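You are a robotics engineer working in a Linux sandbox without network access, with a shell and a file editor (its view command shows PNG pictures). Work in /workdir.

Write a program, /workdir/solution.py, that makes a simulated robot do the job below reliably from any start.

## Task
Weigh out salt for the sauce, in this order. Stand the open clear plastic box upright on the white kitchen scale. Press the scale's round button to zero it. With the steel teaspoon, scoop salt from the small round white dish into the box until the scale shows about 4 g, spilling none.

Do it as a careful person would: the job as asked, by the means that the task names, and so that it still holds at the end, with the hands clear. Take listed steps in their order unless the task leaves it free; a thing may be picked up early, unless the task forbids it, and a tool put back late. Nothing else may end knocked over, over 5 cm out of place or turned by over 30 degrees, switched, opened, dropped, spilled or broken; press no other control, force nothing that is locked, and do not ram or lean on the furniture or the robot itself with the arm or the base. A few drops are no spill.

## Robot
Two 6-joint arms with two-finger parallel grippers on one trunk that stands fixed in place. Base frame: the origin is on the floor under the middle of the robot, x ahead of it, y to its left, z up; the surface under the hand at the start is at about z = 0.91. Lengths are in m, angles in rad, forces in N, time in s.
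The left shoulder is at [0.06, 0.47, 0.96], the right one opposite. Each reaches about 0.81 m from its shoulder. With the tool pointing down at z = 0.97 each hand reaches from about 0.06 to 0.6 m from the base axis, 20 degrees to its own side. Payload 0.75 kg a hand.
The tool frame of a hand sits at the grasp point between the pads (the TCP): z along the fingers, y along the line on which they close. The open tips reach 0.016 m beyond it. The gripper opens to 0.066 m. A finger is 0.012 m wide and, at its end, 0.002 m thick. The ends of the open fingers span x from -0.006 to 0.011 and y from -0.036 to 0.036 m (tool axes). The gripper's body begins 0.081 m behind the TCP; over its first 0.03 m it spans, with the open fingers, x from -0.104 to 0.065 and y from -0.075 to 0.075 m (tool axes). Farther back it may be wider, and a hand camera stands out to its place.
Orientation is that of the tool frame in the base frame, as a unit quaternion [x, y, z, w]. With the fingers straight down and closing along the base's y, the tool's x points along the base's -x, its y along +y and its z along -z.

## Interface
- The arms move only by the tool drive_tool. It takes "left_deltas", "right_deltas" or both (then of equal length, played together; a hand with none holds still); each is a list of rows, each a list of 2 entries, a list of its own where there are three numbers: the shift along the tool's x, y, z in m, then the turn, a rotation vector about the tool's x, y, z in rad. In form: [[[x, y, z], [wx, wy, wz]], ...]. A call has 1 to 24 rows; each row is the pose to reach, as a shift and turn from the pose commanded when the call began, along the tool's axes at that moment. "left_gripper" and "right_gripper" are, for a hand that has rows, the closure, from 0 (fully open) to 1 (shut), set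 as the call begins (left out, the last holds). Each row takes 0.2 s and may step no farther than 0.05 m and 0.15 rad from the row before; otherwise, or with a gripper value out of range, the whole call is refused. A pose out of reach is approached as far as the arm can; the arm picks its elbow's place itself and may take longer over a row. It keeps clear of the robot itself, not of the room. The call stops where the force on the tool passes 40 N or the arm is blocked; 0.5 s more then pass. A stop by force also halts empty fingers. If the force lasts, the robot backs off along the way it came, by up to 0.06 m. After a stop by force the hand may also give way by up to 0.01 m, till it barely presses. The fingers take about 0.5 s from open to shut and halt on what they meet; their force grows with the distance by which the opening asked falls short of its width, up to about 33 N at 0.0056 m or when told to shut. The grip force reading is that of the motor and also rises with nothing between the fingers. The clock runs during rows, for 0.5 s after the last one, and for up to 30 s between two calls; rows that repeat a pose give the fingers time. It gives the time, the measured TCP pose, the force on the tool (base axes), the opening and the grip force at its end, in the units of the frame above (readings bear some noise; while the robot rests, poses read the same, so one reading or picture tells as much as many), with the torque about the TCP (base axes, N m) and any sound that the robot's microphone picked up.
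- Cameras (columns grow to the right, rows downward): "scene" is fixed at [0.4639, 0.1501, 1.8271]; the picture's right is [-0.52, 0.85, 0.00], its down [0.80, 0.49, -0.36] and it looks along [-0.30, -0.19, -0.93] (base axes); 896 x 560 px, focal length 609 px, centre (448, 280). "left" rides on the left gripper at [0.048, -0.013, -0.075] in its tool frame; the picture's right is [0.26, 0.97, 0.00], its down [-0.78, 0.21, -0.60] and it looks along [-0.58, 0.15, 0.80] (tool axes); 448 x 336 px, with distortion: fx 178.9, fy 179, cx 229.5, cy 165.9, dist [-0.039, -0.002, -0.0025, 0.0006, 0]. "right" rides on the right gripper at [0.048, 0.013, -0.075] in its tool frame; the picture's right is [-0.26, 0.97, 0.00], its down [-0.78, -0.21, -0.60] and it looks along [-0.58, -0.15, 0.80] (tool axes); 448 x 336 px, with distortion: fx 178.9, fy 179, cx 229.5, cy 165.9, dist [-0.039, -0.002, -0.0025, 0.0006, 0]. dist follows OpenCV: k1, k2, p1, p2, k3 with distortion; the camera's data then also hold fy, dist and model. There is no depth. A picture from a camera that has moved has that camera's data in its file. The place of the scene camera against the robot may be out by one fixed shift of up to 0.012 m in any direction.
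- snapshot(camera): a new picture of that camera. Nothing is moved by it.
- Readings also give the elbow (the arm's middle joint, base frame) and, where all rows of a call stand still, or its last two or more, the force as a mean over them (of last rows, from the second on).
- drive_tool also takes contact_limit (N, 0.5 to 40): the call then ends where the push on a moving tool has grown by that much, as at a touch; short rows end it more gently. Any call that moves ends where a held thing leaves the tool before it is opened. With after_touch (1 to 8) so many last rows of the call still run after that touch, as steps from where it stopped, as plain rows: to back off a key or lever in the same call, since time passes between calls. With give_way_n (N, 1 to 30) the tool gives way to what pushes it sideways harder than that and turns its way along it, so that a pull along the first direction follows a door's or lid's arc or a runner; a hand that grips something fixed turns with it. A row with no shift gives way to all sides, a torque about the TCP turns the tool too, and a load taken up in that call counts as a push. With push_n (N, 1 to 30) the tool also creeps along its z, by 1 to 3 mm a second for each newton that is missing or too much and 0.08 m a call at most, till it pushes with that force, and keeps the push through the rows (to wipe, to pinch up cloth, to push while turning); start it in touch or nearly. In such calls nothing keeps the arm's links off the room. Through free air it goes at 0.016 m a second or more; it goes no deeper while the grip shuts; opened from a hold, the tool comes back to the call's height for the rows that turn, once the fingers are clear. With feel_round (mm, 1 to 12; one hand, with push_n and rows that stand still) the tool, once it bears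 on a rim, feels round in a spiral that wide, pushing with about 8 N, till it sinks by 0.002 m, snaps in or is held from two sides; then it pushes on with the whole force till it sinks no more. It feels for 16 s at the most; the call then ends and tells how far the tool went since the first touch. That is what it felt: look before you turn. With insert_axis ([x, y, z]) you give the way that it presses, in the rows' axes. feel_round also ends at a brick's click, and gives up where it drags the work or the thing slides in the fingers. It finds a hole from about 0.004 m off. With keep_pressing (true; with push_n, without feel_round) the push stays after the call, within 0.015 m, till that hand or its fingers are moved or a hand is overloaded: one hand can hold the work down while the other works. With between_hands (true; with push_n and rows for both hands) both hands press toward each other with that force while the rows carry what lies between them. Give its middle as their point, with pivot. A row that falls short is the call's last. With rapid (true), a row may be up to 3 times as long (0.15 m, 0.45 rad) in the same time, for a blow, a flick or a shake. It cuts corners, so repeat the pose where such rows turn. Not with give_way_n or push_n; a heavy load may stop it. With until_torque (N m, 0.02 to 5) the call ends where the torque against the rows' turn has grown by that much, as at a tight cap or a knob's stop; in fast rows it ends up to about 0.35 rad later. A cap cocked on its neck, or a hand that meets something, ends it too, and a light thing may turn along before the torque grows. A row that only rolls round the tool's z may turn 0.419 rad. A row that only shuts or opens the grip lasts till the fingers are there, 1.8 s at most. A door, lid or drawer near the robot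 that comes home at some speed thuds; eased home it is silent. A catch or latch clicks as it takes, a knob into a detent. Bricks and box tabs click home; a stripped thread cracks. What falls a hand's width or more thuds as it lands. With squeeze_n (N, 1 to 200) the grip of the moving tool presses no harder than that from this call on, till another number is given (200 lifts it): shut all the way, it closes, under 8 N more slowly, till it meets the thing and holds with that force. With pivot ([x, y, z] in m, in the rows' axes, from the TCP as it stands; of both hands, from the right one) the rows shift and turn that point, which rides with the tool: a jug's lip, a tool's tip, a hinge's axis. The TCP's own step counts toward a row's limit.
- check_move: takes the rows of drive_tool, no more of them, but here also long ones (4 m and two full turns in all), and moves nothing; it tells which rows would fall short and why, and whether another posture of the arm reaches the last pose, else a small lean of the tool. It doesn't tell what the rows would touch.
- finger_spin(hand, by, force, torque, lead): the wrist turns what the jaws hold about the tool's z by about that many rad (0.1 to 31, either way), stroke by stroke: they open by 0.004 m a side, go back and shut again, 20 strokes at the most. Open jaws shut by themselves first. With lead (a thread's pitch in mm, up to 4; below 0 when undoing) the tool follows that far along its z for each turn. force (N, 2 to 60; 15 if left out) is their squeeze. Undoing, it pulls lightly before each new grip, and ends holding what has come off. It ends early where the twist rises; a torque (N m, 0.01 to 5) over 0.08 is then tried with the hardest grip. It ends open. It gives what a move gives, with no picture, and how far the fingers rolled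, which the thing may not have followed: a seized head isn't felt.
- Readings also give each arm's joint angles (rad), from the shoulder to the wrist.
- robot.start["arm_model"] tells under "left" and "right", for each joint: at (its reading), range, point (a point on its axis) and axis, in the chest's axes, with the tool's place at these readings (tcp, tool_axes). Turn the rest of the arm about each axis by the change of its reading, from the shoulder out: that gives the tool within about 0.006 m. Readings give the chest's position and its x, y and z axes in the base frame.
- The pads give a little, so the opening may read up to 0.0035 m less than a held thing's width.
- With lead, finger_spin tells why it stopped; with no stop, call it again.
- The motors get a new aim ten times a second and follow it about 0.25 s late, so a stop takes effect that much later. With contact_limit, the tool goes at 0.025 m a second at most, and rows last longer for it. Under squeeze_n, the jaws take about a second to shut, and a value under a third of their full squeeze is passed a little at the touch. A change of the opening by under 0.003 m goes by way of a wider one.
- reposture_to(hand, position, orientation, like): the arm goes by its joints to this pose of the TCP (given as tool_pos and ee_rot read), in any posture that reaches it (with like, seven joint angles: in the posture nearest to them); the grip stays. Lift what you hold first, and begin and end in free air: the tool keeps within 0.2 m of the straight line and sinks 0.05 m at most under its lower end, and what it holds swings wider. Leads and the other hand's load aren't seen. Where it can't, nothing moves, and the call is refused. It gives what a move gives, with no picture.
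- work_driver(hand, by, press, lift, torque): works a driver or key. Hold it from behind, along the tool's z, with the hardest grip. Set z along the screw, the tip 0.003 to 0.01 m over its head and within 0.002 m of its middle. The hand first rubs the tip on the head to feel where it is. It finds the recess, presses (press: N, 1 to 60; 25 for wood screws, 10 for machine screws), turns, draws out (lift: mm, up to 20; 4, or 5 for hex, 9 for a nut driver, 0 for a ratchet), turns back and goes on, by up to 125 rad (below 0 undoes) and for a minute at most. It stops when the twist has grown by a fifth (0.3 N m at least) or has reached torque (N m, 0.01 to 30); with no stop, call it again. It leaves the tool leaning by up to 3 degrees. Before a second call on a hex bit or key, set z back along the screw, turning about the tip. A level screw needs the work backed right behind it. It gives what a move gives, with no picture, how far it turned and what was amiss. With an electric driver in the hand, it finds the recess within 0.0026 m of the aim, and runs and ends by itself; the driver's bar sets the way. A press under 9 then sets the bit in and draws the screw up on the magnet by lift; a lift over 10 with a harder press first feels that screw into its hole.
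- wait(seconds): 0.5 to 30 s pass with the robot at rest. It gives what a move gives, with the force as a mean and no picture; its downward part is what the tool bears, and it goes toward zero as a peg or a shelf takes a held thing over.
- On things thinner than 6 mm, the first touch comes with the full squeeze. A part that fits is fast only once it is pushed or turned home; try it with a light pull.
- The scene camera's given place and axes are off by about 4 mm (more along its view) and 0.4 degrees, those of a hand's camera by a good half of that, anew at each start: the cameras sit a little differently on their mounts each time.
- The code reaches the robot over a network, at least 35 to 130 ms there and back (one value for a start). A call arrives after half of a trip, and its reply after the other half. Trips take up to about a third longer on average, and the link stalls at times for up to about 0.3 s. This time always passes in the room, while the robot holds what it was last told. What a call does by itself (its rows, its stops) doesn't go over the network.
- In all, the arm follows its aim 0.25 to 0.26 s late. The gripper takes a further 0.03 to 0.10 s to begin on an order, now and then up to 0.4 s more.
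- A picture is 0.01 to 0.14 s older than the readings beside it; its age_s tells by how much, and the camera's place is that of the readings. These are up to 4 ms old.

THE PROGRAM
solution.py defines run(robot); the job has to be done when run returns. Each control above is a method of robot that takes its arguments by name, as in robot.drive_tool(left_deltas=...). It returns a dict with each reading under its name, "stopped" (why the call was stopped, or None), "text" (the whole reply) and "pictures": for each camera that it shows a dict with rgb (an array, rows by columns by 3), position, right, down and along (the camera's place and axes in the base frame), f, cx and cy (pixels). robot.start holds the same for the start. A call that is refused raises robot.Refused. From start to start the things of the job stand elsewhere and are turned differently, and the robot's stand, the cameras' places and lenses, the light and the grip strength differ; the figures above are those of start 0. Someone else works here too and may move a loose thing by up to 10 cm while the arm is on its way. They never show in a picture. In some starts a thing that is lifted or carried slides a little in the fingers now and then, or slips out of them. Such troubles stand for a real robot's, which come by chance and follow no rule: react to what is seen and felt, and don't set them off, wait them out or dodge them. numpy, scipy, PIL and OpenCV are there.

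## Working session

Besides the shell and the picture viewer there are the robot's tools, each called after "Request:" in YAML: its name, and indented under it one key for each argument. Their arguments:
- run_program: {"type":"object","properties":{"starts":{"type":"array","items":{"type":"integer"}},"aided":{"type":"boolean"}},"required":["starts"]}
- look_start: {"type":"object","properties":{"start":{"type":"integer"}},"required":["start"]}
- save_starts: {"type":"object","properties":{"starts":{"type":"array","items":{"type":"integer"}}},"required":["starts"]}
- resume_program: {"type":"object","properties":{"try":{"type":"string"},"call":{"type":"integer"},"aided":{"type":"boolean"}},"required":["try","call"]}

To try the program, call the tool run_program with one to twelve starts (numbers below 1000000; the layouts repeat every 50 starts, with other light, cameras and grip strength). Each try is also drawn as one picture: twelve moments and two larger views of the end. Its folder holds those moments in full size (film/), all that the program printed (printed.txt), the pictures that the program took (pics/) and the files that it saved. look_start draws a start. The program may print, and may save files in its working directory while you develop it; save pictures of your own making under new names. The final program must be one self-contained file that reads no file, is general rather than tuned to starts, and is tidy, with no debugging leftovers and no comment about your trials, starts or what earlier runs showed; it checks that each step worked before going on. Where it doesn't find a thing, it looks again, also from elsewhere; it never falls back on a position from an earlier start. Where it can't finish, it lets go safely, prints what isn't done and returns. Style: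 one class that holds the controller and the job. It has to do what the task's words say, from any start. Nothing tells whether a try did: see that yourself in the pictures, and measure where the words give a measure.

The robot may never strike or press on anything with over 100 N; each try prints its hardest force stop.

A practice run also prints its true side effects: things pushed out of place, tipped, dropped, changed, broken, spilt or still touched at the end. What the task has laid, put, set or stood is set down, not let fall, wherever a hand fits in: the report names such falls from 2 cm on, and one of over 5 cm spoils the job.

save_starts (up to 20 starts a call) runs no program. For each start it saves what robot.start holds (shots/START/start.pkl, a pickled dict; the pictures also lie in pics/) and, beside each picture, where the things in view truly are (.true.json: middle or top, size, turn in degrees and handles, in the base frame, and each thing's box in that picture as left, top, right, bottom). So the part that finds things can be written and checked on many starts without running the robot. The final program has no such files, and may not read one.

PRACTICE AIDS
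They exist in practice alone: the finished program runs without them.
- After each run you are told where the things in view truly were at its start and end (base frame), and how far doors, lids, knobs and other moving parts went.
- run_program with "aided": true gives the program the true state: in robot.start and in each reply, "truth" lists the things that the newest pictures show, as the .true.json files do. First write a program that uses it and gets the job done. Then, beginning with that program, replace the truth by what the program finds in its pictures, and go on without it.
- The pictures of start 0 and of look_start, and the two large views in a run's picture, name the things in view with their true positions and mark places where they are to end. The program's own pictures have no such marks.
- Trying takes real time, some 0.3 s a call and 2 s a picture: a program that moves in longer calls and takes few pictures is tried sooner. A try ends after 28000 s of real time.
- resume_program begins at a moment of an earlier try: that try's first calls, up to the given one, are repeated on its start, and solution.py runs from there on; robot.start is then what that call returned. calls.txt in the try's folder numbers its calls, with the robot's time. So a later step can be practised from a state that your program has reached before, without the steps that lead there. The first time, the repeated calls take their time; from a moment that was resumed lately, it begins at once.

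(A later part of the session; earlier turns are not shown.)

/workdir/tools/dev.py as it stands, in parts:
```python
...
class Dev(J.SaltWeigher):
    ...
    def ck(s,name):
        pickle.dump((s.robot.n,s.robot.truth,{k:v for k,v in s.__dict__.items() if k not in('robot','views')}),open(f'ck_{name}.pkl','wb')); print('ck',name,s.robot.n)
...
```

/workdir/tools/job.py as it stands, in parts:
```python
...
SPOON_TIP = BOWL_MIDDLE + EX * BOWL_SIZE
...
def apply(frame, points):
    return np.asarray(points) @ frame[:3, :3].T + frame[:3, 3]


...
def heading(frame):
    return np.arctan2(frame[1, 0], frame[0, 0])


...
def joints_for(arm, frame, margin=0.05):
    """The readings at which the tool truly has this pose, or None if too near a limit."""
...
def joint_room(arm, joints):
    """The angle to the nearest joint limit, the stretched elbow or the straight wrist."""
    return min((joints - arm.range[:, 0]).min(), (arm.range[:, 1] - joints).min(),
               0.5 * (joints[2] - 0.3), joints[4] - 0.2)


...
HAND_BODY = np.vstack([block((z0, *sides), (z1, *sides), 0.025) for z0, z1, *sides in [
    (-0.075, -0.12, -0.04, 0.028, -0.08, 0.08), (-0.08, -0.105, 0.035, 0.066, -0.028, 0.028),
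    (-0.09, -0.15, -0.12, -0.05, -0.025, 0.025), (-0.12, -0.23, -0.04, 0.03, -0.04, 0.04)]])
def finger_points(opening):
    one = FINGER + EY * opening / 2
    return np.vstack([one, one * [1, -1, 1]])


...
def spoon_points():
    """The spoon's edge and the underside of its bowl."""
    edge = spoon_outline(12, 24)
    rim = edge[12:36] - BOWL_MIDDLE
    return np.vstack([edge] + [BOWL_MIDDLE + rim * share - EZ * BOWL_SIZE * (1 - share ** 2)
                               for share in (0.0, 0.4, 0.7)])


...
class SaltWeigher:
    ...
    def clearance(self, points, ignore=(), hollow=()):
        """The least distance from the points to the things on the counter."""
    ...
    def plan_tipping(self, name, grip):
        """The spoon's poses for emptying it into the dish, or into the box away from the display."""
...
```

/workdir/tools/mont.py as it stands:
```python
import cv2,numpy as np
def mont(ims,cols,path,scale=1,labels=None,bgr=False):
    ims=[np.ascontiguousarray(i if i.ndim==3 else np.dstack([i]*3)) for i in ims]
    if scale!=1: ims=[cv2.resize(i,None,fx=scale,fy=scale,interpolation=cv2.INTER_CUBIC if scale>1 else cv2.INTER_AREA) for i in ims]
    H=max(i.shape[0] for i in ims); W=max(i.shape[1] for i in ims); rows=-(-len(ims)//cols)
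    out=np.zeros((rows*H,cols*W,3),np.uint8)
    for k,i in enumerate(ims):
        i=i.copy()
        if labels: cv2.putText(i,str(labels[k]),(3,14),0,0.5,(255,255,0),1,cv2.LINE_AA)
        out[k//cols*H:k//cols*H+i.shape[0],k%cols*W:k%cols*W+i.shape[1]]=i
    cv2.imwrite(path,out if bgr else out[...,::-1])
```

```bash
cd /workdir; sed -n 1000,1562p solution.py | head -c 29000
```

```text
        """Poses of the right hand that show the display and leave the box to the left hand."""
        scale = self.places["scale"]
        frames = [scale @ pose(tool_down(yaw, lean), place) for yaw, lean, *place in DISPLAY_POSES]
        return [frame for frame in frames if joints_for(self.arms["right"], frame, margin=0.0) is not None]

    def read_display(self):
        """The grams on the display, read by the right hand's camera, or None if they can't be made out."""
        def away(frame):
            return gap_between(self.tool("right"), frame)[0] > 0.015

        for frame in sorted(self.display_poses(), key=away):
            if away(frame):
                self.travel("right", frame, opening=FULL_OPENING)
            view = self.look("right")
            grams = read_grams(view, self.fit("scale", [view], self.places["scale"], 0.012, 0.07, 1).frame)
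            if grams is not None:
                return grams
        return None

    def grams(self):
        grams = self.read_display()
        if grams is None:
            self.find("scale", "right")
            raise RuntimeError("the display can't be read")
        return grams


    # ------------------------------------------------------------ planning

    def clearance(self, points, ignore=(), hollow=()):
        """The least distance from the points to the things on the counter."""
        least = 1.0
        held = [arm.held.name for arm in self.arms.values() if arm.held]
        for name, frame in self.places.items():
            if name not in ignore and name not in held:
                shape, local = SHAPES[name], apply(inv(frame), points)
                side = outline_distance(local, shape)
                if name in hollow:
                    side = np.maximum(side, -side - shape.wall)
                least = min(least, np.maximum(side, local[:, 2] - shape.height).min())
        return least

    def room(self, hand, frames, opening, handled=()):
        """How comfortable the worst of these tool poses is: 1 at best, below 0 if it can't be taken."""
        room, fingers = 1.0, finger_points(opening)
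        for frame in frames:
            joints = joints_for(self.arms[hand], frame)
            if joints is None:
                return -1.0
            body = apply(frame, HAND_BODY)
            clear = min(self.clearance(body), body[:, 2].min() - COUNTER,
                        self.clearance(apply(frame, fingers), ignore=handled))
            room = min(room, (joint_room(self.arms[hand], joints) - 0.05) / 0.3, (clear - 0.003) / 0.012)
            if room < 0:
                break
        return room

    def grasp_room(self, hand, place, grasp):
        frame = place @ grasp.frame
        return self.room(hand, [frame, moved(frame, EZ * 0.05)], grasp.opening, [grasp.name])

    def outward(self, place):
        """The heading from the left shoulder to a place."""
        return np.arctan2(*(place[:3, 3] - self.arms["left"].point[1])[[1, 0]])

    @staticmethod
    def box_grasps():
        """Pinches on the box's walls, each with its cost."""
        shape, points = SHAPES["box"], box_points()
        spots = [([along, shape.half_y - 0.007], 0.0, abs(along) * 60) for along in (0, -0.025, 0.025)]
        spots.append(([shape.half_x - 0.007, 0.0], -np.pi / 2, 1.2))
        leans = {0.0: 0.0, 0.25: 0.075, -0.25: 0.075, 0.5: 0.15, 0.7: 1.4}
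        for half_turn, (spot, wall, cost), facing, lean in product((0.0, np.pi), spots, (0.0, np.pi), leans):
            axes = rot(EZ * wall) @ rot(-EX * 0.11) @ tool_down(facing, lean)
            frame = pose(rot(EZ * half_turn)) @ pose(axes, [*spot, shape.height - 0.034] - axes @ FINGER_END)
            yield Record(name="box", frame=frame, opening=BOX_OPENING, points=points), cost + leans[lean]

    def plan_seat(self, grasp, start):
        """The box's best pose on the pan for this grasp, coming from the start, and its worth."""
        plans, arm = [], self.arms["right"]
        for turn in (np.pi / 2, -np.pi / 2):
            seat = self.places["scale"] @ pose(rot(EZ * turn), PAN)
            first, last = (joints_for(arm, lifted_box(place) @ grasp.frame) for place in (start, seat))
            swing = abs(wrap(heading(seat) - heading(start)))
            if last is not None:
                unwinds = first is None or abs(last[5] - first[5]) > swing + 1.6
                room = min(1.0, (joint_room(arm, last) - 0.05) / 0.3)
                plans.append((room - 0.15 * swing - 2 * unwinds, seat))
        return max(plans, key=lambda plan: plan[0], default=(None, None))

    def plan_box(self):
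        """The best grasp on the box that also sets it on the pan."""
        plans = []
        for grasp, cost in self.box_grasps():
            room = self.grasp_room("right", self.places["box"], grasp)
            worth = self.plan_seat(grasp, self.places["box"])[0] if room > 0 else None
            if worth is not None:
                plans.append((worth + room - cost, grasp))
        return best_of(plans, "no grasp on the box reaches the scale")[0]

    def spoon_room(self, poses, grip):
        return self.room("left", [spoon @ grip for spoon in poses], 0.007, ["spoon"])

    def plan_scoop(self, grip):
        """The dish's frame turned along the best stroke, and the steepest pitch that the arm reaches."""
        plans, dish = [], self.places["dish"]
        for aside, steepest in product((0.45, 0.3, 0.65, 0.9), (40, 36, 32, 29)):
            frame = pose(rot(EZ * (self.outward(dish) - aside)), dish[:3, 3])
            poses = stroke_poses(frame, 0.015, steepest)[::3] + [tipped(frame, 0.015, CARRY_HEIGHT, 0)]
            room = self.spoon_room(poses, grip)
            if room > 0:
                plans.append((min(room, 0.6) + 0.03 * steepest - 0.1 * aside, frame, steepest))
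        return best_of(plans, "the spoon doesn't reach into the dish")

    def plan_tipping(self, name, grip):
        """The spoon's poses for emptying it into the dish, or into the box away from the display."""
        plans, vessel, points = [], self.places[name], spoon_points()
        if name == "box":
            spots = list(product((0.0, -0.02), (0.04, 0.046, 0.054), (-1,)))
        else:
            spots = list(product((0.012,), (0.044, 0.05), (-1, 1)))
        for aside, pitch, (x, low, side) in product((0.45, 0.3, 0.15, 0.65), (32, 25, 18), spots):
            frame = pose(rot(EZ * (self.outward(vessel) - aside)), vessel[:3, 3])
            poses = tipping_poses(frame, x, SHAPES[name].height, low, pitch, side)
            room = self.spoon_room(poses[::3], grip)
            if room > 0:
                steel = np.vstack([apply(spoon, points) for spoon in poses])
                room = min(room, self.clearance(steel, ["spoon"], [name]) / 0.012 - 0.25)
            if room > 0:
                worth = min(room, 0.7) + 0.01 * pitch + 3 * x - 8 * low - 0.1 * abs(aside - 0.4)
                plans.append((worth, poses))
        return best_of(plans, f"the spoon can't be emptied into the {name}")[0]

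    def dosing_pitch(self, grip):
        """The scoop's steepest pitch with this grip, or 0 unless it serves both the dish and the box."""
        try:
            self.plan_tipping("box", grip)
            self.plan_tipping("dish", grip)
            return self.plan_scoop(grip)[1]
        except RuntimeError:
            return 0

    def dosing_grasps(self):
        """Leaning grasps with which the spoon reaches into both the dish and the box, with their worth."""
        pitches = {lean: self.dosing_pitch(spoon_grasp(np.radians(lean)).frame) for lean in (45, 49, 40)}
        return [(0.05 * pitch - 0.02 * abs(lean - 45) - 20 * (0.03 - opening),
                 spoon_grasp(np.radians(lean), opening=opening))
                for lean, pitch in pitches.items() if pitch for opening in (0.03, 0.02)]

    @staticmethod
    def turning_grasps():
        """Steep pinches on the spoon, for laying it elsewhere, each with its cost."""
        for along, facing, lean, roll, opening in product(
                (HANDLE_PINCH, -0.012, 0.008), (0.0, np.pi), (0.0, 0.3, 0.6),
                (0.0, 0.1, -0.1, 0.2, -0.2, 0.4, -0.4), (0.03, 0.018)):
            if opening / 2 * abs(roll) + 0.003 < np.interp(along, HANDLE[:, 0], HANDLE[:, 2]):
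                cost = 0.3 * lean + 5 * abs(roll) + 25 * (along - HANDLE_PINCH) + 15 * (0.03 - opening)
                yield spoon_grasp(lean, along, facing, roll, opening), cost

    def plan_turn(self, place, goals):
        """Of the goals, each with its worth, the best to which one grasp moves the spoon, and that grasp."""
        starts = [(self.grasp_room("left", place, grasp), cost, grasp)
                  for grasp, cost in self.turning_grasps()]
        starts = sorted((start for start in starts if start[0] > 0), key=lambda start: start[1] - start[0])
        plans = []
        for (worth, goal), (room, cost, grasp) in product(goals, starts[:200 // len(goals)]):
            room = min(room, self.grasp_room("left", goal, grasp))
            if room > 0:
                plans.append((worth + room - cost, goal, grasp))
        return best_of(plans, "no grasp moves the spoon to where it is needed")

    def bare_round(self, points):
        """How far the bare counter reaches round these points, at the least."""
        cells = np.round((points[:, :2] - WORK_MIDDLE[:2, 3] + WORK_REACH) / MAP_STEP).astype(int)
        return self.bare[tuple(np.clip(cells, 0, np.array(self.bare.shape) - 1).T)].min()

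    def end_is_free(self, place):
        """Whether the end of the spoon's handle lies on the bare counter."""
        return self.bare_round(apply(place, HANDLE[:3])) > 0.004

    def resting_places(self, grasp, near):
        """Bare places for the spoon that the grasp reaches, with their worth, best first."""
        places = []
        for x, y, aside in product(np.arange(0.28, 0.6, 0.03), np.arange(0.08, 0.36, 0.03),
                                   (-0.6, 0.6, -1.0, 1.0)):
            place = pose(position=[x, y, COUNTER])
            place[:3, :3] = rot(EZ * (self.outward(place) + aside))
            points = apply(place, grasp.points)
            margin = min(self.bare_round(points), self.clearance(points, ["spoon"]))
            room = min(margin / 0.025, self.grasp_room("left", place, grasp)) if margin > 0.008 else -1
            if room > 0:
                distance, angle = gap_between(place, near)
                places.append((room - 2 * distance - 0.1 * angle, place))
        return sorted(places, key=lambda pair: -pair[0])[:10]

    def stopover(self, place, grasp):
        """A resting place for this grasp that another grasp links with the given place, and that other."""
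        return self.plan_turn(place, self.resting_places(grasp, place))

    def resting_place(self, grasp, near):
        return best_of(self.resting_places(grasp, near), "there is no place for the spoon")[0]


    # ------------------------------------------------------------ handling

    def take(self, hand, grasp):
        """Grasp a thing and lift it a little."""
        name, arm = grasp.name, self.arms[hand]
        frame = self.places[name] @ grasp.frame
        over = 0.048 if name == "box" else 0.025
        approach = self.raised(hand, frame, COUNTER + SHAPES[name].height + 0.04)
        self.travel(hand, approach, opening=grasp.opening)
        self.glide(hand, moved(frame, EZ * over))
        self.settle(hand, moved(frame, EZ * over))
        if not self.unmoved(name, hand, "scene"):
            raise RuntimeError(f"the {name} was moved")
        if name == "spoon":
            if self.spoon_home is None:
                self.spoon_home = self.places[name]
            self.press_flat(grasp)
        self.glide(hand, moved(frame, EZ * 0.004), speed=0.04)
        self.settle(hand, moved(frame, EZ * 0.004))
        self.glide(hand, moved(frame, -EZ * 0.002), speed=0.02, free=False)
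        self.grip(hand, 0.0, rows=6)
        arm.held = grasp
        self.check_hold(hand)
        if name == "spoon":
            grasp.width, grasp.end, self.spoon_grip = self.opening(hand), self.handle_end(), grasp.frame
        self.rise(hand, 0.05)
        self.check_hold(hand)

    def press_flat(self, grasp):
        """Press on the handle's end with shut fingers: a spoon that lies tilted would twist in the pinch."""
        place = self.places["spoon"]
        for x, _, height in HANDLE[2:5] if self.end_is_free(place) else ():
            top = place @ fingers_at(grasp.frame[:3, :3], [x, 0.0, height], 0.0)
            if self.room("left", [top, moved(top, EZ * 0.02)], 0.0, ["spoon"]) > 0:
                self.glide("left", moved(top, EZ * 0.018), moved(top, EZ * 0.005), speed=0.04, opening=0.0)
                self.settle("left", moved(top, EZ * 0.005))
                self.glide("left", moved(top, -EZ * 0.004), speed=0.02, free=False)
                self.glide("left", moved(top, EZ * 0.012), speed=0.02)
                self.glide("left", moved(place @ grasp.frame, EZ * 0.018), speed=0.03, opening=grasp.opening)
                return

    def check_hold(self, hand):
        arm = self.arms[hand]
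        if not EMPTY_GAP < self.opening(hand) < 0.012:
            name, arm.held = arm.held.name, None
            raise RuntimeError(f"the {name} isn't between the fingers")

    def handle_end(self):
        """How far along the held spoon the hand's own dark reflection in the handle seems to end."""
        view, step = self.look("left"), 0.0003
        spoon = self.tool("left") @ inv(self.arms["left"].held.frame)
        rgb, _ = sample(view, grid(spoon @ pose(position=[-0.065, 0.0, 0.002]), 0.024, 0.007, step))
        grey = smooth(np.log(rgb.min(2) + 8), 1.5)
        darkest = (-12, 8 + grey[-12, 8:-8].argmin())
        for level in grey[darkest] + np.arange(0.68, 0.2, -0.03):
            _, patches = cv2.connectedComponents(np.uint8(grey < level), connectivity=4)
            rows, columns = np.nonzero(patches == patches[darkest])
            if step * np.ptp(columns) < 2 * HANDLE[:, 1].max():
                break
        return step * rows.min()

    def check_spoon(self):
        """Note how the spoon has dipped and slid since the fingers shut; too much calls for a new grasp."""
        self.check_hold("left")
        grasp, gap = self.arms["left"].held, self.opening("left")
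        slide = (gap - grasp.width) / HANDLE_TAPER if abs(gap - grasp.width) > 0.00015 else 0.0
        dip = (self.handle_end() - grasp.end - 0.0008 - slide) / HANDLE_LEVER
        if dip < 0 and not grasp.used:      # only salt can raise the bowl: the first look fell short
            grasp.end, dip = grasp.end + dip * HANDLE_LEVER, 0.0
        pinch = apply(grasp.frame, FINGER_END)
        if gap > EDGEWISE_GAP and abs(dip) < 0.4:
            self.spoon_grip = pose(rot(-EY * dip), pinch - EX * slide) @ moved(grasp.frame, -pinch)
        if gap < EDGEWISE_GAP or abs(dip) > 0.26 or abs(slide) > 0.015:
            self.spoon_ready = False
            raise RuntimeError("the spoon has shifted in the fingers")

    def set_down(self, hand, place):
        """Lower the held thing onto a place, let go and draw back."""
        arm = self.arms[hand]
        grasp, frame = arm.held, place @ arm.held.frame
        self.glide(hand, moved(frame, EZ * 0.015), speed=0.06)
        self.settle(hand, moved(frame, EZ * 0.015), tolerance=0.002)
        self.glide(hand, frame, speed=0.02, free=False)
        if self.tool(hand)[2, 3] > frame[2, 3] + 0.002:
            self.follow(hand, [moved(frame, -EZ * 0.002)], free=False)
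        self.grip(hand, grasp.opening)
        arm.held, self.places[grasp.name] = None, place
        self.rise(hand, 0.06)

    def lay_spoon(self, place):
        """Carry the held spoon low to a place and set it down, unless the box has strayed."""
        if not self.unmoved("box", "scene"):
            self.keep_trying(self.move_box)
            raise RuntimeError("the box was moved")
        frame = place @ self.arms["left"].held.frame
        self.travel("left", moved(frame, EZ * 0.04), height=COUNTER + 0.045)
        self.check_hold("left")
        self.set_down("left", place)

    def keep_trying(self, step, rounds=6):
        """Run a step until it reports success.

        A RuntimeError is a setback, after which the step begins anew; a LookupError gives it up.
        """
        trouble = "it didn't work"
        for _ in range(rounds):
            try:
                if step():
                    return
            except (RuntimeError, self.robot.Refused) as setback:
                trouble = str(setback)
                print("Trying again:", trouble)
                self.get_clear()
        raise LookupError(trouble)

    def get_clear(self):
        """Note what the hands have lost, and lift them off whatever they are close to."""
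        for hand, arm in self.arms.items():
            if self.opening(hand) < EMPTY_GAP:
                arm.held = None
            if not arm.held and self.opening(hand) < 0.015:
                self.grip(hand, 0.02)
            lowest = apply(self.tool(hand), self.carried(hand))[:, 2].min()
            if lowest < COUNTER + (0.03 if arm.held and arm.held.name == "box" else 0.07):
                self.rise(hand, 0.03 if arm.held else 0.06)

    # ------------------------------------------------------------- the job

    def box_on_pan(self):
        offset = apply(inv(self.places["scale"]), self.places["box"][:3, 3]) - PAN
        turn = heading(self.places["box"]) - heading(self.places["scale"])
        return abs(offset[2]) < 0.005 and norm(offset) < 0.016 and abs(np.cos(turn)) < 0.25

    def move_box(self):
        """Stand the box on the pan, anew if it weighs wrong; True once it is seen and weighed there."""
        arm = self.arms["right"]
        self.find("scale", "left" if arm.held else "right")
        if not arm.held:
            self.find("box", "right")
            if self.box_on_pan() and self.plausible(self.grams()):
                return True
            self.take("right", self.plan_box())
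        box = self.tool("right") @ inv(arm.held.frame)
        worth, seat = self.plan_seat(arm.held, box)
        if seat is None:
            self.clear_hands()
            raise RuntimeError("this grasp doesn't reach the scale")
        start, above = (lifted_box(place) @ arm.held.frame for place in (box, seat))
        if worth > -1:
            self.glide("right", start, above, speed=0.08, spin=0.5)
        else:
            self.travel("right", above, height=COUNTER + BOX_LIFT)
        self.check_hold("right")
        if not self.unmoved("scale", "right", "scene"):
            raise RuntimeError("the scale was moved")
        self.set_down("right", seat)
        self.find("box", "right")
        return self.box_on_pan() and self.grams() >= (-1 if self.zeroed else LEAST_BOX_GRAMS)

    def plausible(self, grams):
        """Whether the box may weigh this now; after being brushed, it can weigh wrong till stood anew."""
        return -1 <= grams <= TARGET_GRAMS + 1 if self.zeroed else grams >= LEAST_BOX_GRAMS

    def box_is_seated(self):
        """Whether the box is seen where it was stood and, once the scale is zeroed, weighs on it."""
        return self.unmoved("box", "scene") and (not self.zeroed or self.plausible(self.read_display() or 0))

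    def keep_box_seated(self):
        if not self.box_is_seated():
            self.keep_trying(self.move_box)
        return True

    def press_button(self):
        """Press the round button; True once the display shows zero."""
        self.keep_box_seated()
        axes = self.places["scale"][:3, :3] @ tool_down(0.5, 0.1)
        frame = pose(axes, apply(self.places["scale"], BUTTON) - axes @ FINGER_END)
        self.travel("right", moved(frame, EZ * 0.03), height=COUNTER + 0.05, opening=0.0)
        self.settle("right", moved(frame, EZ * 0.03))
        if not self.unmoved("scale", "right", "scene"):
            self.find("scale", "right")
            raise RuntimeError("the scale was moved")
        self.glide("right", moved(frame, EZ * 0.005), speed=0.04)
        self.settle("right", moved(frame, EZ * 0.005))
        for depth in (0.002, 0.004, 0.006, 0.008):
            self.glide("right", moved(frame, -EZ * depth), speed=0.02, free=False)
            if "click" in self.reply["text"]:
                break
        self.rise("right", 0.04)
        self.robot.wait(seconds=1.0)
        self.zeroed = self.grams() == 0
        return self.zeroed

    def fetch_spoon(self):
        """Take the spoon with a leaning grasp; where it lies badly for that, lay it elsewhere first."""
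        held = self.arms["left"].held
        if held:
            self.lay_spoon(self.resting_place(held, self.places["spoon"]))
        self.find("spoon", "left")
        grasps = self.dosing_grasps()
        if not grasps:
            raise LookupError("no grasp lets the spoon reach both the dish and the box")
        place = self.places["spoon"]
        rooms = [(self.grasp_room("left", place, grasp), worth, grasp) for worth, grasp in grasps]
        direct = [(min(room, 0.5) + worth, grasp) for room, worth, grasp in rooms if room > 0.1]
        if direct:
            grasp, = best_of(direct, "")
            goal = None if self.end_is_free(place) else self.resting_place(grasp, place)
        else:
            goal, grasp = self.stopover(place, *best_of(grasps, ""))
        self.take("left", grasp)
        if goal is not None:
            self.lay_spoon(goal)
        return goal is None

    def wield(self, *spoons, **options):
        """Glide so that the held spoon passes through these poses."""
        self.glide("left", *(spoon @ self.spoon_grip for spoon in spoons), **options)

    def hover(self, spoon):
        """Carry the spoon level and gently to a pose above the rims."""
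        start, goal = (moved(place, EZ * max(0.0, COUNTER + CARRY_HEIGHT - apply(place, SPOON_TIP)[2]))
                       for place in (self.tool("left") @ inv(self.spoon_grip), spoon))
        self.wield(start, goal, spoon, speed=0.06, spin=0.3)

    def scoop(self, depth):
        """Fill the spoon and shake off, over the dish, what might fall on the way."""
        dish, _ = self.plan_scoop(self.spoon_grip)
        above = tipped(dish, 0.005, CARRY_HEIGHT, 15)
        self.travel("left", above @ self.spoon_grip, height=SAFE_HEIGHT - 0.01)
        self.check_spoon()
        self.wield(tipped(dish, 0.003, 0.062, 28), speed=0.06)
        if not self.unmoved("dish", "left", "right", "scene"):
            self.find("dish", "left")
            raise RuntimeError("the dish was moved")
        self.check_spoon()
        dish, steepest = self.plan_scoop(self.spoon_grip)
        path = [spoon @ self.spoon_grip for spoon in stroke_poses(dish, depth, steepest)]
        self.glide("left", path[0], speed=0.04)
        self.settle("left", path[0])
        self.spoon_loaded = self.arms["left"].held.used = True
        self.follow("left", path[1:], free=False)
        self.check_spoon()
        self.wield(*(tipped(dish, 0.016, 0.058, pitch, roll)
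                     for pitch, roll in ((-3, 0), (0, 12), (0, -12), (8, 0), (0, 0))), speed=0.03, spin=0.5)
        self.check_spoon()

    def pour(self):
        """Tip the spoon into the box bit by bit, till it is empty or the display shows enough."""
        self.hover(self.plan_tipping("box", self.spoon_grip)[0])
        if not self.box_is_seated():
            self.put_salt_back()
            self.keep_trying(self.move_box)
            raise RuntimeError("the box was moved")
        self.check_spoon()
        poses = self.plan_tipping("box", self.spoon_grip)
        for count, spoon in enumerate(poses):
            self.wield(spoon, speed=0.03, spin=0.25)
            if count >= 3 and self.read_display() not in range(-1, TARGET_GRAMS):
                break
        self.spoon_loaded = count < len(poses) - 1
        self.wield(*poses[min(count, 3)::-1], speed=0.03, spin=0.3)

    def put_salt_back(self):
        """Empty into the dish what is left on the spoon."""
        held = self.arms["left"].held
        if held and self.spoon_loaded:
            if not self.dosing_pitch(self.spoon_grip):
                self.spoon_ready, self.spoon_grip = False, blend(self.spoon_grip, held.frame, 0.5)
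            poses = self.plan_tipping("dish", self.spoon_grip)
            self.hover(poses[0])
            if not self.unmoved("dish", "left", "scene"):
                self.search("dish", [self.look("scene")])
                raise RuntimeError("the dish was moved")
            self.wield(*poses[1:4], poses[-1], *poses[3::-1], speed=0.03, spin=0.3)
        self.spoon_loaded = False

    def add_salt(self):
        """Bring one spoonful, the smaller the less is missing; True once the display shows enough."""
        self.put_salt_back()
        self.keep_box_seated()
        missing = TARGET_GRAMS - self.grams()
        if missing <= 0:
            return True
        if self.arms["left"].held and self.spoon_ready and self.dosing_pitch(self.spoon_grip):
            depth = SCOOP_DEPTHS[min(missing, len(SCOOP_DEPTHS)) - 1] + 0.001 * self.shortfalls.count(missing)
            self.scoop(min(depth, 0.018))
            self.pour()
            self.shortfalls.append(missing)
        else:
            self.spoon_ready = False
            self.find("dish", "left")
            self.keep_trying(self.fetch_spoon, 8)
            self.spoon_ready = True
        return False

    def return_spoon(self):
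        """Lay the spoon where it was taken from; True once it is seen there."""
        home, held = self.spoon_home, self.arms["left"].held
        self.put_salt_back()
        self.park("right")
        if held:
            direct = self.grasp_room("left", home, held) > 0
            self.lay_spoon(home if direct else self.stopover(home, held)[0])
        self.find("spoon", "left")
        distance, angle = gap_between(self.places["spoon"], home)
        if distance < 0.025 and angle < 0.26:
            return True
        try:
            goal, grasp = self.plan_turn(self.places["spoon"], [(0.0, home)])
        except RuntimeError:
            stopover, _ = self.stopover(home, spoon_grasp(np.pi / 4))
            goal, grasp = self.plan_turn(self.places["spoon"], [(0.0, stopover)])
        self.take("left", grasp)
        self.lay_spoon(goal)
        return False

    def clear_hands(self):
        """Set down whatever is still held, where it was taken from, and draw both hands back."""
        for hand, arm in self.arms.items():
            if arm.held:
                place = self.places[arm.held.name]
                self.travel(hand, moved(place @ arm.held.frame, EZ * 0.04), height=COUNTER + 0.05)
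                self.set_down(hand, place)
            self.park(hand)
        return True

    def confirm(self):
        """True once the display shows the weight asked for and the hands have left the box on the pan."""
        self.keep_box_seated()
        grams = self.grams()
        self.clear_hands()
        if abs(grams - TARGET_GRAMS) > 1:
            raise LookupError(f"it shows {grams} g")
        print(f"The scale shows {grams} g.")
        return self.unmoved("box", "scene")

    def attempt(self, steps):
        """Do the steps in their order, and say which are left undone."""
        for number, (_, step, rounds) in enumerate(steps):
            try:
                self.keep_trying(step, rounds)
            except Exception as trouble:    # whatever it is, the hands are still to be cleared
                print(f"Not done ({trouble}):", ", ".join(name for name, _, _ in steps[number:]))
                return

    def run(self):
        self.attempt([("finding the things", self.survey, 2),
                      ("standing the box on the scale", self.move_box, 6),
                      ("zeroing the scale", self.press_button, 5),
                      ("weighing out the salt", self.add_salt, 24)])
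        if self.spoon_home is not None:
            self.attempt([("laying the spoon back", self.return_spoon, 8)])
        self.attempt([("clearing the hands", self.clear_hands, 3)])
        if self.zeroed:
            self.attempt([("leaving the right weight on the scale", self.confirm, 3)])


def run(robot):
    SaltWeigher(robot).run()
```

```bash
cd /workdir; ls runs/024_start331 | head -20; grep -n "" runs/024_start331/notes.txt | sed -n 1,200p | grep -n -B12 -A6 "274" | cut -c1-220; sed -n 140,160p runs/024_start331/calls.txt | cut -c1-160; cat tools/show.py | head -40
```

```text
calls.txt
ck_117_add_salt.pkl
ck_149_add_salt.pkl
ck_199_add_salt.pkl
ck_229_add_salt.pkl
ck_277_add_salt.pkl
ck_286_return_spoon.pkl
ck_33_move_box.pkl
ck_68_press_button.pkl
ck_82_add_salt.pkl
ck_91_fetch_spoon.pkl
film
film.png
log.pkl
notes.txt
pics
printed.txt
solution.py
74-74: 135   281s pour view 53
75-75: 137   286s     fit box 0.002 score 0.87 seen 0.49 [ 0.4641 -0.0772  0.928 ] 90 ([0.467, -0.08, 0.958], 90.0, 0)
76-76: 137   286s     fit box 0.1 score 0.76 seen 0.60 [ 0.4642 -0.0646  0.928 ] 91 ([0.467, -0.08, 0.958], 90.0, 0)
77-77: 137   286s   unmoved box True view 54
78-78: 138   286s     fit scale 0.012 score 0.80 seen 0.80 [ 0.4469 -0.0804  0.91  ] -0 ([0.45, -0.08, 0.919], -90.0, 0)
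79-79: 138   286s   grams 0
80-80: 139   286s   spoon end -2.2 gap 6.5/6.6 true c [2. 2. 1.] tilt 1/1
81-81: 144   295s     fit scale 0.012 score 0.79 seen 0.80 [ 0.4467 -0.0803  0.91  ] -0 ([0.45, -0.08, 0.919], -90.0, 0)
82-82: 144   295s   grams 0
83-83: 146   297s     fit scale 0.012 score 0.80 seen 0.80 [ 0.4468 -0.0803  0.91  ] -0 ([0.45, -0.08, 0.919], -90.0, 0)
84-84: 146   297s   grams 0
85-85: 148   299s     fit scale 0.012 score 0.80 seen 0.80 [ 0.4467 -0.0802  0.91  ] -0 ([0.45, -0.08, 0.919], -90.0, 0)
86:86: 148   299s   grams 274
87-87: 149   304s add_salt view 59
88-88: 149   304s put_salt_back view 59
89-89: 152   310s     fit dish 0.002 score 0.84 seen 1.00 [0.4892 0.0873 0.91  ] 1 ([0.493, 0.086, 0.933], 97.0, 0)
90-90: 152   310s     fit dish 0.1 score 0.84 seen 1.00 [0.4892 0.0873 0.91  ] 1 ([0.493, 0.086, 0.933], 97.0, 0)
91-91: 152   310s   unmoved dish True view 61
92-92: 156   324s     fit box 0.002 score 0.90 seen 0.58 [ 0.4643 -0.0757  0.928 ] 90 ([0.467, -0.079, 0.958], 90.0, 0)
140 289.0 s drive_tool
141 290.8 s drive_tool
142 293.0 s drive_tool
143 295.2 s drive_tool
144 295.2 s snapshot
145 297.3 s drive_tool
146 297.3 s snapshot
147 299.2 s drive_tool
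148 299.3 s snapshot
149 304.2 s drive_tool
150 309.6 s drive_tool
151 309.6 s snapshot
152 310.1 s snapshot
153 315.7 s drive_tool
154 321.1 s drive_tool
155 324.4 s drive_tool
156 324.5 s snapshot
157 324.9 s snapshot
158 325.4 s snapshot
159 329.4 s drive_tool
160 329.5 s snapshot
import sys; sys.path.insert(0,'/workdir/tools')
from dev import *
from mont import *
d=load(sys.argv[1]); V=d['views']
sel=eval(sys.argv[2]) if len(sys.argv)>2 else range(len(V))
cols=int(sys.argv[3]) if len(sys.argv)>3 else 4
sc=float(sys.argv[4]) if len(sys.argv)>4 else 1
def g(v):
    im=(255*(v.rgb/255)**0.7).astype(np.uint8)
    return cv2.resize(im,(448,280),interpolation=cv2.INTER_AREA) if v.camera=='scene' else im
sel=[i for i in sel if i<len(V)]
mont([g(V[i]) for i in sel],cols,'/workdir/tmp/a.png',sc,labels=[f'{i} {V[i].camera} {V[i].tag}' for i in sel]); print(len(V))
```

```bash
cd /workdir; python3 tools/show.py 024_start331 "range(54,62)" 4 1
```

```text
137
```

View /workdir/tmp/a.png

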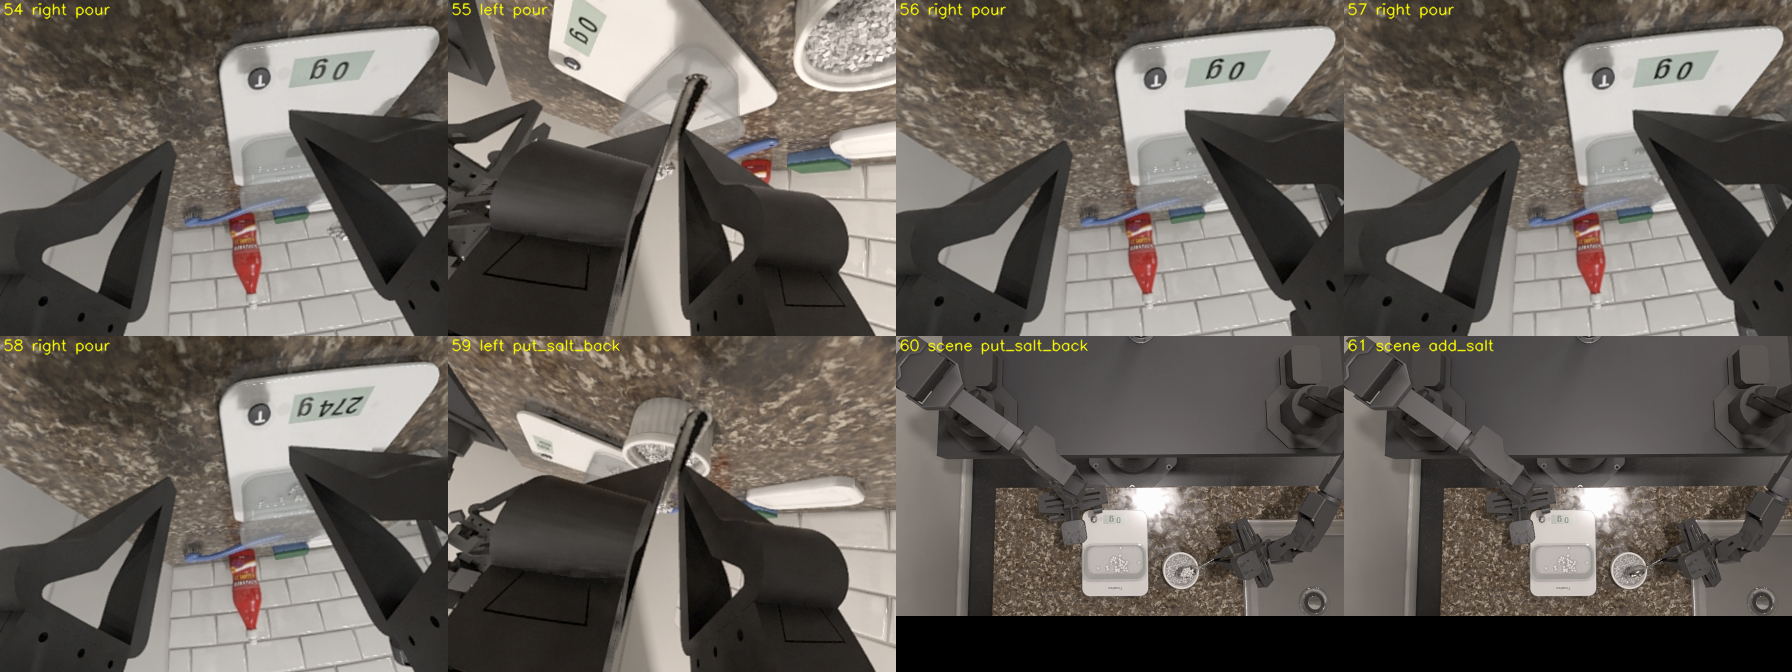

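```bash
cd /workdir; for r in $(ls runs | grep -E '^02[2-4]'); do echo -n "$r: "; awk '/press_button/{z=1} z&&/ grams /{ if ($4=="None" || $4>4 || $4<0) printf "%s@%s ", $4, $1 }' runs/$r/notes.txt; echo; done; cat tools/t18.py | head -40; cat tools/wrapper.py | head -120
```

```text
022_start172: 
023_start111: 
023_start172: 
023_start250: 
023_start251: 
023_start256: 
023_start259: 
023_start264: 
023_start267: 
023_start268: 
023_start280: 
023_start282: 
023_start284: 
024_start303: 
024_start308: 
024_start310: 
024_start312: 
024_start316: 
024_start319: 
024_start320: 
024_start323: 
024_start325: 
024_start326: 
024_start328: 
024_start331: 274@148 18@228 
import sys; sys.path.insert(0,'/workdir/tools')
from dev import *
from plans import desc
def ck(path):
    n0,_,d=pickle.load(open(path,'rb')); j=SaltWeigher.__new__(SaltWeigher); j.__dict__.update(d); j.models=make_models(); return j
if __name__=='__main__':
    j=ck('runs/016_start16/ck_126_fetch_spoon.pkl'); P=j.places['spoon']; print(P[:3,3],np.degrees(heading(P)),j.arms['left'].range,j.arms['left'].point[1])
    S=sorted([(j.grasp_room('left',P,g),c,g) for g,c in j.turning_grasps()],key=lambda s:s[1]-s[0]); S=[s for s in S if s[0]>0]; print(len(S))
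    G=best_of(j.dosing_grasps(),'')[0]; R=j.resting_places(G,P)
    for w,p in R: print('%.2f'%w,p[:2,3],'%.0f'%np.degrees(heading(p)))
    for k,(r,c,g) in enumerate(S):
        rooms=[j.grasp_room('left',p,g) for w,p in R]
        if k<12 or max(rooms)>0 and k<70: print(k,'%.2f %.2f'%(r,c),desc(g),'facing %.0f'%np.degrees(heading(g.frame)),np.round(joints_for(j.arms['left'],P@g.frame),2),'%.1f'%max(rooms))
import sys; sys.path.insert(0,'/workdir/tools')
from dev import *
def run(robot):
    j=Job(robot)
    try: j.run()
    finally: j.save()
```

```bash
cd /workdir; cat > tmp/c331.py <<'E'
import sys; sys.path.insert(0,'/workdir/tools')
from t18 import *
j=ck('runs/024_start331/ck_149_add_salt.pkl')
print({k:(np.round(v[:3,3],4),round(np.degrees(heading(v)),1)) for k,v in j.places.items()})
g=j.spoon_grip
poses=j.plan_tipping('box',g)
pts=spoon_points()
for k,p in enumerate(poses):
    t=p@g
    tip=apply(p,SPOON_TIP)
    st=apply(p,pts)
    fi=apply(t,finger_points(0.007)); bo=apply(t,HAND_BODY)
    print(k,np.round(tip,3),'steel %.1f'%(1e3*j.clearance(st,['spoon'],['box'])),'fing %.1f'%(1e3*j.clearance(fi,['spoon'])),'body %.1f'%(1e3*j.clearance(bo,['spoon'])),'low %.1f'%(1e3*(st[:,2].min()-0.928)), 'head %.0f'%np.degrees(heading(p)), 'joint room %.2f'%joint_room(j.arms['left'],joints_for(j.arms['left'],t,-1)))
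E
python3 tmp/c331.py; sed -n 130,150p runs/024_start331/calls.txt | tr '\n' ';'; grep -n "spoon end\|grams" runs/024_start331/notes.txt | sed -n 1,60p | cut -c1-120; sed -n 1,200p tools/dev.py | head -130
```

```text
{'scale': (array([ 0.4476, -0.0793,  0.91  ]), np.float64(0.1)), 'box': (array([ 0.4632, -0.078 ,  0.928 ]), np.float64(90.8)), 'dish': (array([0.4898, 0.0876, 0.91  ]), np.float64(-0.1)), 'spoon': (array([0.2969, 0.1912, 0.91  ]), np.float64(-94.7))}
0 [ 0.463 -0.078  1.03 ] steel 31.5 fing 31.4 body 89.5 low 92.5 head -62 joint room 0.51
1 [ 0.463 -0.078  0.999] steel 13.8 fing 18.0 body 85.0 low 65.5 head -62 joint room 0.45
2 [ 0.463 -0.078  0.984] steel 11.3 fing 14.9 body 80.2 low 51.9 head -62 joint room 0.32
3 [ 0.463 -0.078  0.968] steel 9.1 fing 12.1 body 66.5 low 37.6 head -62 joint room 0.16
4 [ 0.463 -0.078  0.968] steel 9.0 fing 12.3 body 64.0 low 37.3 head -62 joint room 0.18
5 [ 0.463 -0.078  0.968] steel 8.8 fing 12.4 body 59.6 low 36.7 head -62 joint room 0.19
6 [ 0.463 -0.078  0.968] steel 8.7 fing 12.6 body 61.7 low 36.2 head -62 joint room 0.21
7 [ 0.463 -0.078  0.968] steel 8.6 fing 12.3 body 57.7 low 35.8 head -62 joint room 0.23
8 [ 0.463 -0.078  0.968] steel 8.4 fing 12.2 body 52.3 low 35.3 head -62 joint room 0.24
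9 [ 0.463 -0.078  0.968] steel 8.3 fing 12.0 body 47.0 low 35.0 head -62 joint room 0.26
10 [ 0.463 -0.078  0.968] steel 8.1 fing 11.8 body 38.9 low 34.5 head -62 joint room 0.29
11 [ 0.463 -0.078  0.968] steel 7.8 fing 11.7 body 27.9 low 34.1 head -62 joint room 0.32
12 [ 0.463 -0.078  0.968] steel 7.4 fing 10.5 body 10.4 low 33.6 head -62 joint room 0.37
130 270.2 s drive_tool;131 271.4 s drive_tool;132 276.1 s drive_tool;133 276.2 s snapshot;134 280.6 s drive_tool;135 280.8 s snapshot;136 286.3 s drive_tool;137 286.4 s snapshot;138 286.7 s snapshot;139 287.2 s snapshot;140 289.0 s drive_tool;141 290.8 s drive_tool;142 293.0 s drive_tool;143 295.2 s drive_tool;144 295.2 s snapshot;145 297.3 s drive_tool;146 297.3 s snapshot;147 299.2 s drive_tool;148 299.3 s snapshot;149 304.2 s drive_tool;150 309.6 s drive_tool;26:  68   174s   grams 80
35:  82   193s   grams 0
42:  84   193s   grams 0
44:  85   193s   grams 0
63: 120   258s   grams 0
65: 121   258s   grams 0
67: 123   263s   spoon end 0.8 gap 6.6/6.6 true c [2. 2. 1.] tilt 15/15
71: 128   265s   spoon end 2.6 gap 6.6/6.6 true c [1. 2. 3.] tilt 28/29
72: 133   276s   spoon end -2.5 gap 6.5/6.6 true c [ 2.  2. -0.] tilt 5/5
73: 135   281s   spoon end -2.5 gap 6.5/6.6 true c [1. 2. 1.] tilt 1/0
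79: 138   286s   grams 0
80: 139   286s   spoon end -2.2 gap 6.5/6.6 true c [2. 2. 1.] tilt 1/1
82: 144   295s   grams 0
84: 146   297s   grams 0
86: 148   299s   grams 274
96: 157   324s   grams 0
98: 158   324s   grams 0
100: 160   329s   spoon end -3.4 gap 6.5/6.6 true c [2. 2. 1.] tilt 13/14
104: 165   332s   spoon end -2.8 gap 6.5/6.6 true c [2. 2. 2.] tilt 26/28
105: 168   340s   spoon end -3.1 gap 6.5/6.6 true c [2. 1. 0.] tilt 3/1
106: 170   345s   spoon end -3.4 gap 6.5/6.6 true c [1. 2. 1.] tilt 2/0
112: 173   350s   grams 0
113: 174   350s   spoon end -3.1 gap 6.5/6.6 true c [1. 1. 1.] tilt 2/1
115: 179   360s   grams 0
117: 181   362s   grams 0
119: 183   364s   grams 2
121: 185   366s   grams 2
123: 187   368s   grams 2
125: 189   370s   grams 2
127: 191   372s   grams 2
129: 193   374s   grams 2
131: 195   376s   grams 3
133: 197   378s   grams 3
140: 201   386s   grams 3
142: 202   386s   grams 3
144: 204   390s   spoon end -3.7 gap 6.5/6.6 true c [2. 2. 1.] tilt 13/14
148: 209   393s   spoon end -3.4 gap 6.5/6.6 true c [2. 1. 2.] tilt 27/28
149: 213   402s   spoon end -2.8 gap 6.5/6.6 true c [2. 2. 1.] tilt 2/0
150: 215   407s   spoon end -3.1 gap 6.5/6.6 true c [2. 2. 1.] tilt 2/1
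156: 218   412s   grams 3
157: 219   412s   spoon end -3.4 gap 6.5/6.6 true c [1. 1. 1.] tilt 3/1
159: 224   422s   grams 3
161: 226   424s   grams 3
163: 228   426s   grams 18
173: 237   451s   grams 3
175: 238   451s   grams 3
177: 240   456s   spoon end -3.7 gap 6.5/6.6 true c [2. 2. 1.] tilt 15/15
181: 245   458s   spoon end -2.5 gap 6.5/6.6 true c [2. 2. 2.] tilt 28/29
182: 248   466s   spoon end -3.4 gap 6.5/6.6 true c [3. 2. 0.] tilt 3/1
183: 250   471s   spoon end -3.7 gap 6.5/6.6 true c [ 2.  2. -0.] tilt 2/1
189: 253   477s   grams 3
190: 254   477s   spoon end -2.5 gap 6.5/6.6 true c [1. 2. 1.] tilt 2/1
192: 259   486s   grams 3
194: 261   488s   grams 3
196: 263   490s   grams 3
198: 265   492s   grams 3
200: 267   494s   grams 3
202: 269   496s   grams 3
204: 271   498s   grams 3
206: 273   500s   grams 3
"""development helpers: logging proxy, checkpoints"""
import pickle, numpy as np, copy, os
import job as J
from job import *
class Proxy:
    def __init__(s,robot,n0=0):
        s._r=robot; s.start=robot.start; s.Refused=robot.Refused; s.n=n0; s.log=[]; s.truth={}; s._t(robot.start)
    def _t(s,r):
        for t in r.get('truth') or []: s.truth[t['name']]=t
    def __getattr__(s,name):
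        f=getattr(s._r,name)
        def g(**k):
            s.n+=1; r=f(**k); s._t(r)
            s.log.append((s.n,name,{a:b for a,b in k.items() if 'deltas' not in a},{a:b for a,b in r.items() if a not in('pictures','text')}))
            return r
        return g
def pack(v):
    v=copy.copy(v); v.rgb=v.rgb.astype(np.uint8); v.free=(v.free>0.5)
    for k in list(vars(v)):
        if k not in('rgb','free') and isinstance(getattr(v,k),np.ndarray) and getattr(v,k).size>5000: delattr(v,k)
    return v
def unpack(v):
    v=copy.copy(v); v.rgb=v.rgb.astype(np.float32); v.free=v.free.astype(np.float32); return v
class Dev(J.SaltWeigher):
    def __init__(s,robot,ck=None):
        if ck is None:
            super().__init__(Proxy(robot))
        else:
            n,truth,d=pickle.load(open(ck,'rb')); s.__dict__.update(d); s.robot=Proxy(robot,n); s.robot.truth={**truth,**s.robot.truth}
        s.views=[]; s.tag=''
    def look(s,camera):
        v=super().look(camera); p=pack(v); p.tag=s.tag; p.n=s.robot.n; p.truth=copy.deepcopy(s.robot.truth)
        p.tools={h:s.tool(h) for h in HANDS}; p.gaps={h:s.opening(h) for h in HANDS}; s.views.append(p)
        if not s.calibrated: p.live=v
        return v
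    def ck(s,name):
        pickle.dump((s.robot.n,s.robot.truth,{k:v for k,v in s.__dict__.items() if k not in('robot','views')}),open(f'ck_{name}.pkl','wb')); print('ck',name,s.robot.n)
    def save(s):
        for p in s.views:
            if hasattr(p,'live'): p.frame=p.live.frame; del p.live
        pickle.dump(dict(views=s.views,log=s.robot.log,arms=s.arms,scene_errors=s.scene_errors),open('log.pkl','wb'))
    def T(s,name):
        t=s.robot.truth[name]; return pose(attitude(np.radians(t.get('yaw',0))),[*t['centre'][:2],COUNTER])
def note(*a):
    with open('notes.txt','a') as f: print(*a,file=f)
TRUE={'box':'food box','scale':'kitchen scale','dish':'salt dish','spoon':'teaspoon'}
class Job(Dev):
    "the real job, with tags, notes and checkpoints"
    count=0
    def say(s,*a): note('%4d %5.0fs'%(s.robot.n,s.reply['t']),*a)
    def fits(s,name,views,around,reach,*a):
        fits=super().fits(name,views,around,reach,*a); fit=fits[0]; t=s.robot.truth.get(TRUE[name])
        s.say('    fit',name,np.max(reach),'score %.2f seen %.2f'%(fit.score,fit.seen),np.round(fit.frame[:3,3],4),'%.0f'%np.degrees(heading(fit.frame)),t and (t['centre'],t.get('yaw'),t.get('tilt'))); return fits
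    def unmoved(s,name,*cams):
        ok=super().unmoved(name,*cams); s.say('  unmoved',name,ok,'view',len(s.views)); return ok
    def read_display(s):
        g=super().read_display(); s.say('  grams',g); return g
    def check_hold(s,h):
        a=s.arms[h]; t=s.robot.truth.get(TRUE[a.held.name]); (h=='right' or s.tag.startswith(('take','lay'))) and s.say('  hold',st(s,h)); super().check_hold(h)
    def check_spoon(s):
        try: super().check_spoon()
        finally:
            g=s.arms['left'].held
            if g: s.say('  spoon end %.1f gap %.1f/%.1f'%((s.end-g.end)*1000,s.opening('left')*1000,g.width*1000),inhand(s))
    def handle_end(s):
        s.end=super().handle_end(); return s.end
    def press_flat(s,*a):
        t0=s.robot.truth.get('teaspoon'); super().press_flat(*a); t1=s.robot.truth.get('teaspoon'); s.say('  pressed',t0 and tr0(t0),t1 and tr0(t1))
    def keep_trying(s,*a):
        try: return super().keep_trying(*a)
        except Exception:
            import traceback; s.say('GAVE UP',traceback.format_exc(limit=-3).strip().replace('\n',' | ')[-400:]); raise
    def get_clear(s):
        import traceback; s.say('SETBACK',traceback.format_exc(limit=-3).strip().replace('\n',' | ')[-330:]); super().get_clear()
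def _wrap(name,ck):
    f=getattr(J.SaltWeigher,name)
    def g(s,*a,**k):
        old=s.tag; s.tag=name+(' '+a[0] if a and isinstance(a[0],str) else '')
        if ck:
            s.count+=1; pickle.dump((s.robot.n,s.robot.truth,{k:v for k,v in s.__dict__.items() if k not in('robot','views')}),open(f'ck_{s.robot.n}_{name}.pkl','wb'))
        s.say(s.tag,*[x for x in a if isinstance(x,float)],'view',len(s.views))
        try: return f(s,*a,**k)
        finally: s.tag=old
    setattr(Job,name,g)
for _n in ('move_box','press_button','fetch_spoon','add_salt','return_spoon'): _wrap(_n,True)
for _n in ('survey','find','take','set_down','scoop','pour','put_salt_back','look_round','lay_spoon','clear_hands'): _wrap(_n,False)
def load(run):
    d=pickle.load(open(f'/workdir/runs/{run}/log.pkl','rb')); d['views']=[unpack(v) for v in d['views']]; return d
def section(v,origin,ex,ey,xr,yr,step=0.00025,tick=0.01,gamma=0.7):
    "metric picture of a plane; ex to the right, ey up"
    x=np.arange(xr[0],xr[1],step); y=np.arange(yr[1],yr[0],-step)
    P=np.asarray(origin)+x[None,:,None]*np.asarray(ex)+y[:,None,None]*np.asarray(ey)
    im=cv2.remap(v.rgb,project(v,P).astype(np.float32),None,cv2.INTER_CUBIC)
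    im=(255*(im.clip(0,255)/255)**gamma).astype(np.uint8)
    if tick:
        for a in np.arange(np.ceil(xr[0]/tick),xr[1]/tick):
            for b in np.arange(np.ceil(yr[0]/tick),yr[1]/tick):
                cv2.circle(im,(int(round((a*tick-xr[0])/step)),int(round((yr[1]-b*tick)/step))),2 if a==0 or b==0 else 1,(255,0,0) if a==0 or b==0 else (0,255,0),-1)
    return im
def tp(v,name):
    t=v.truth[name]; return pose(attitude(np.radians(t.get('yaw',0))),[*t['centre'][:2],COUNTER])
def truth_places(j):
    return dict(box=j.T('food box'),scale=j.T('kitchen scale')@pose(rot(EZ*np.pi/2)),dish=j.T('salt dish'),spoon=j.T('teaspoon'))
def tr(j,n):
    t=j.robot.truth[n]; return (t.get('centre'),t.get('yaw'),t.get('tilt'),t.get('foot_top_z'))
def st(j,h): return 'gap %.4f f %.0f F %s'%(j.opening(h),j.reply[h+'_grasp_force'],j.reply[h+'_ft_force'])

def tr0(t): return (t['centre'],t.get('yaw'),t.get('tilt'))
def inhand(j):
    t=j.robot.truth.get('teaspoon')
    if not t: return ''
    F=j.tool('left')@inv(j.spoon_grip); c=apply(inv(F),np.array(t['centre']))-[0,0,.007]
    return 'true c %s tilt %d/%.0f'%(np.round(c*1000),t['tilt'],np.degrees(np.arccos(min(1,F[2,2]))))
```

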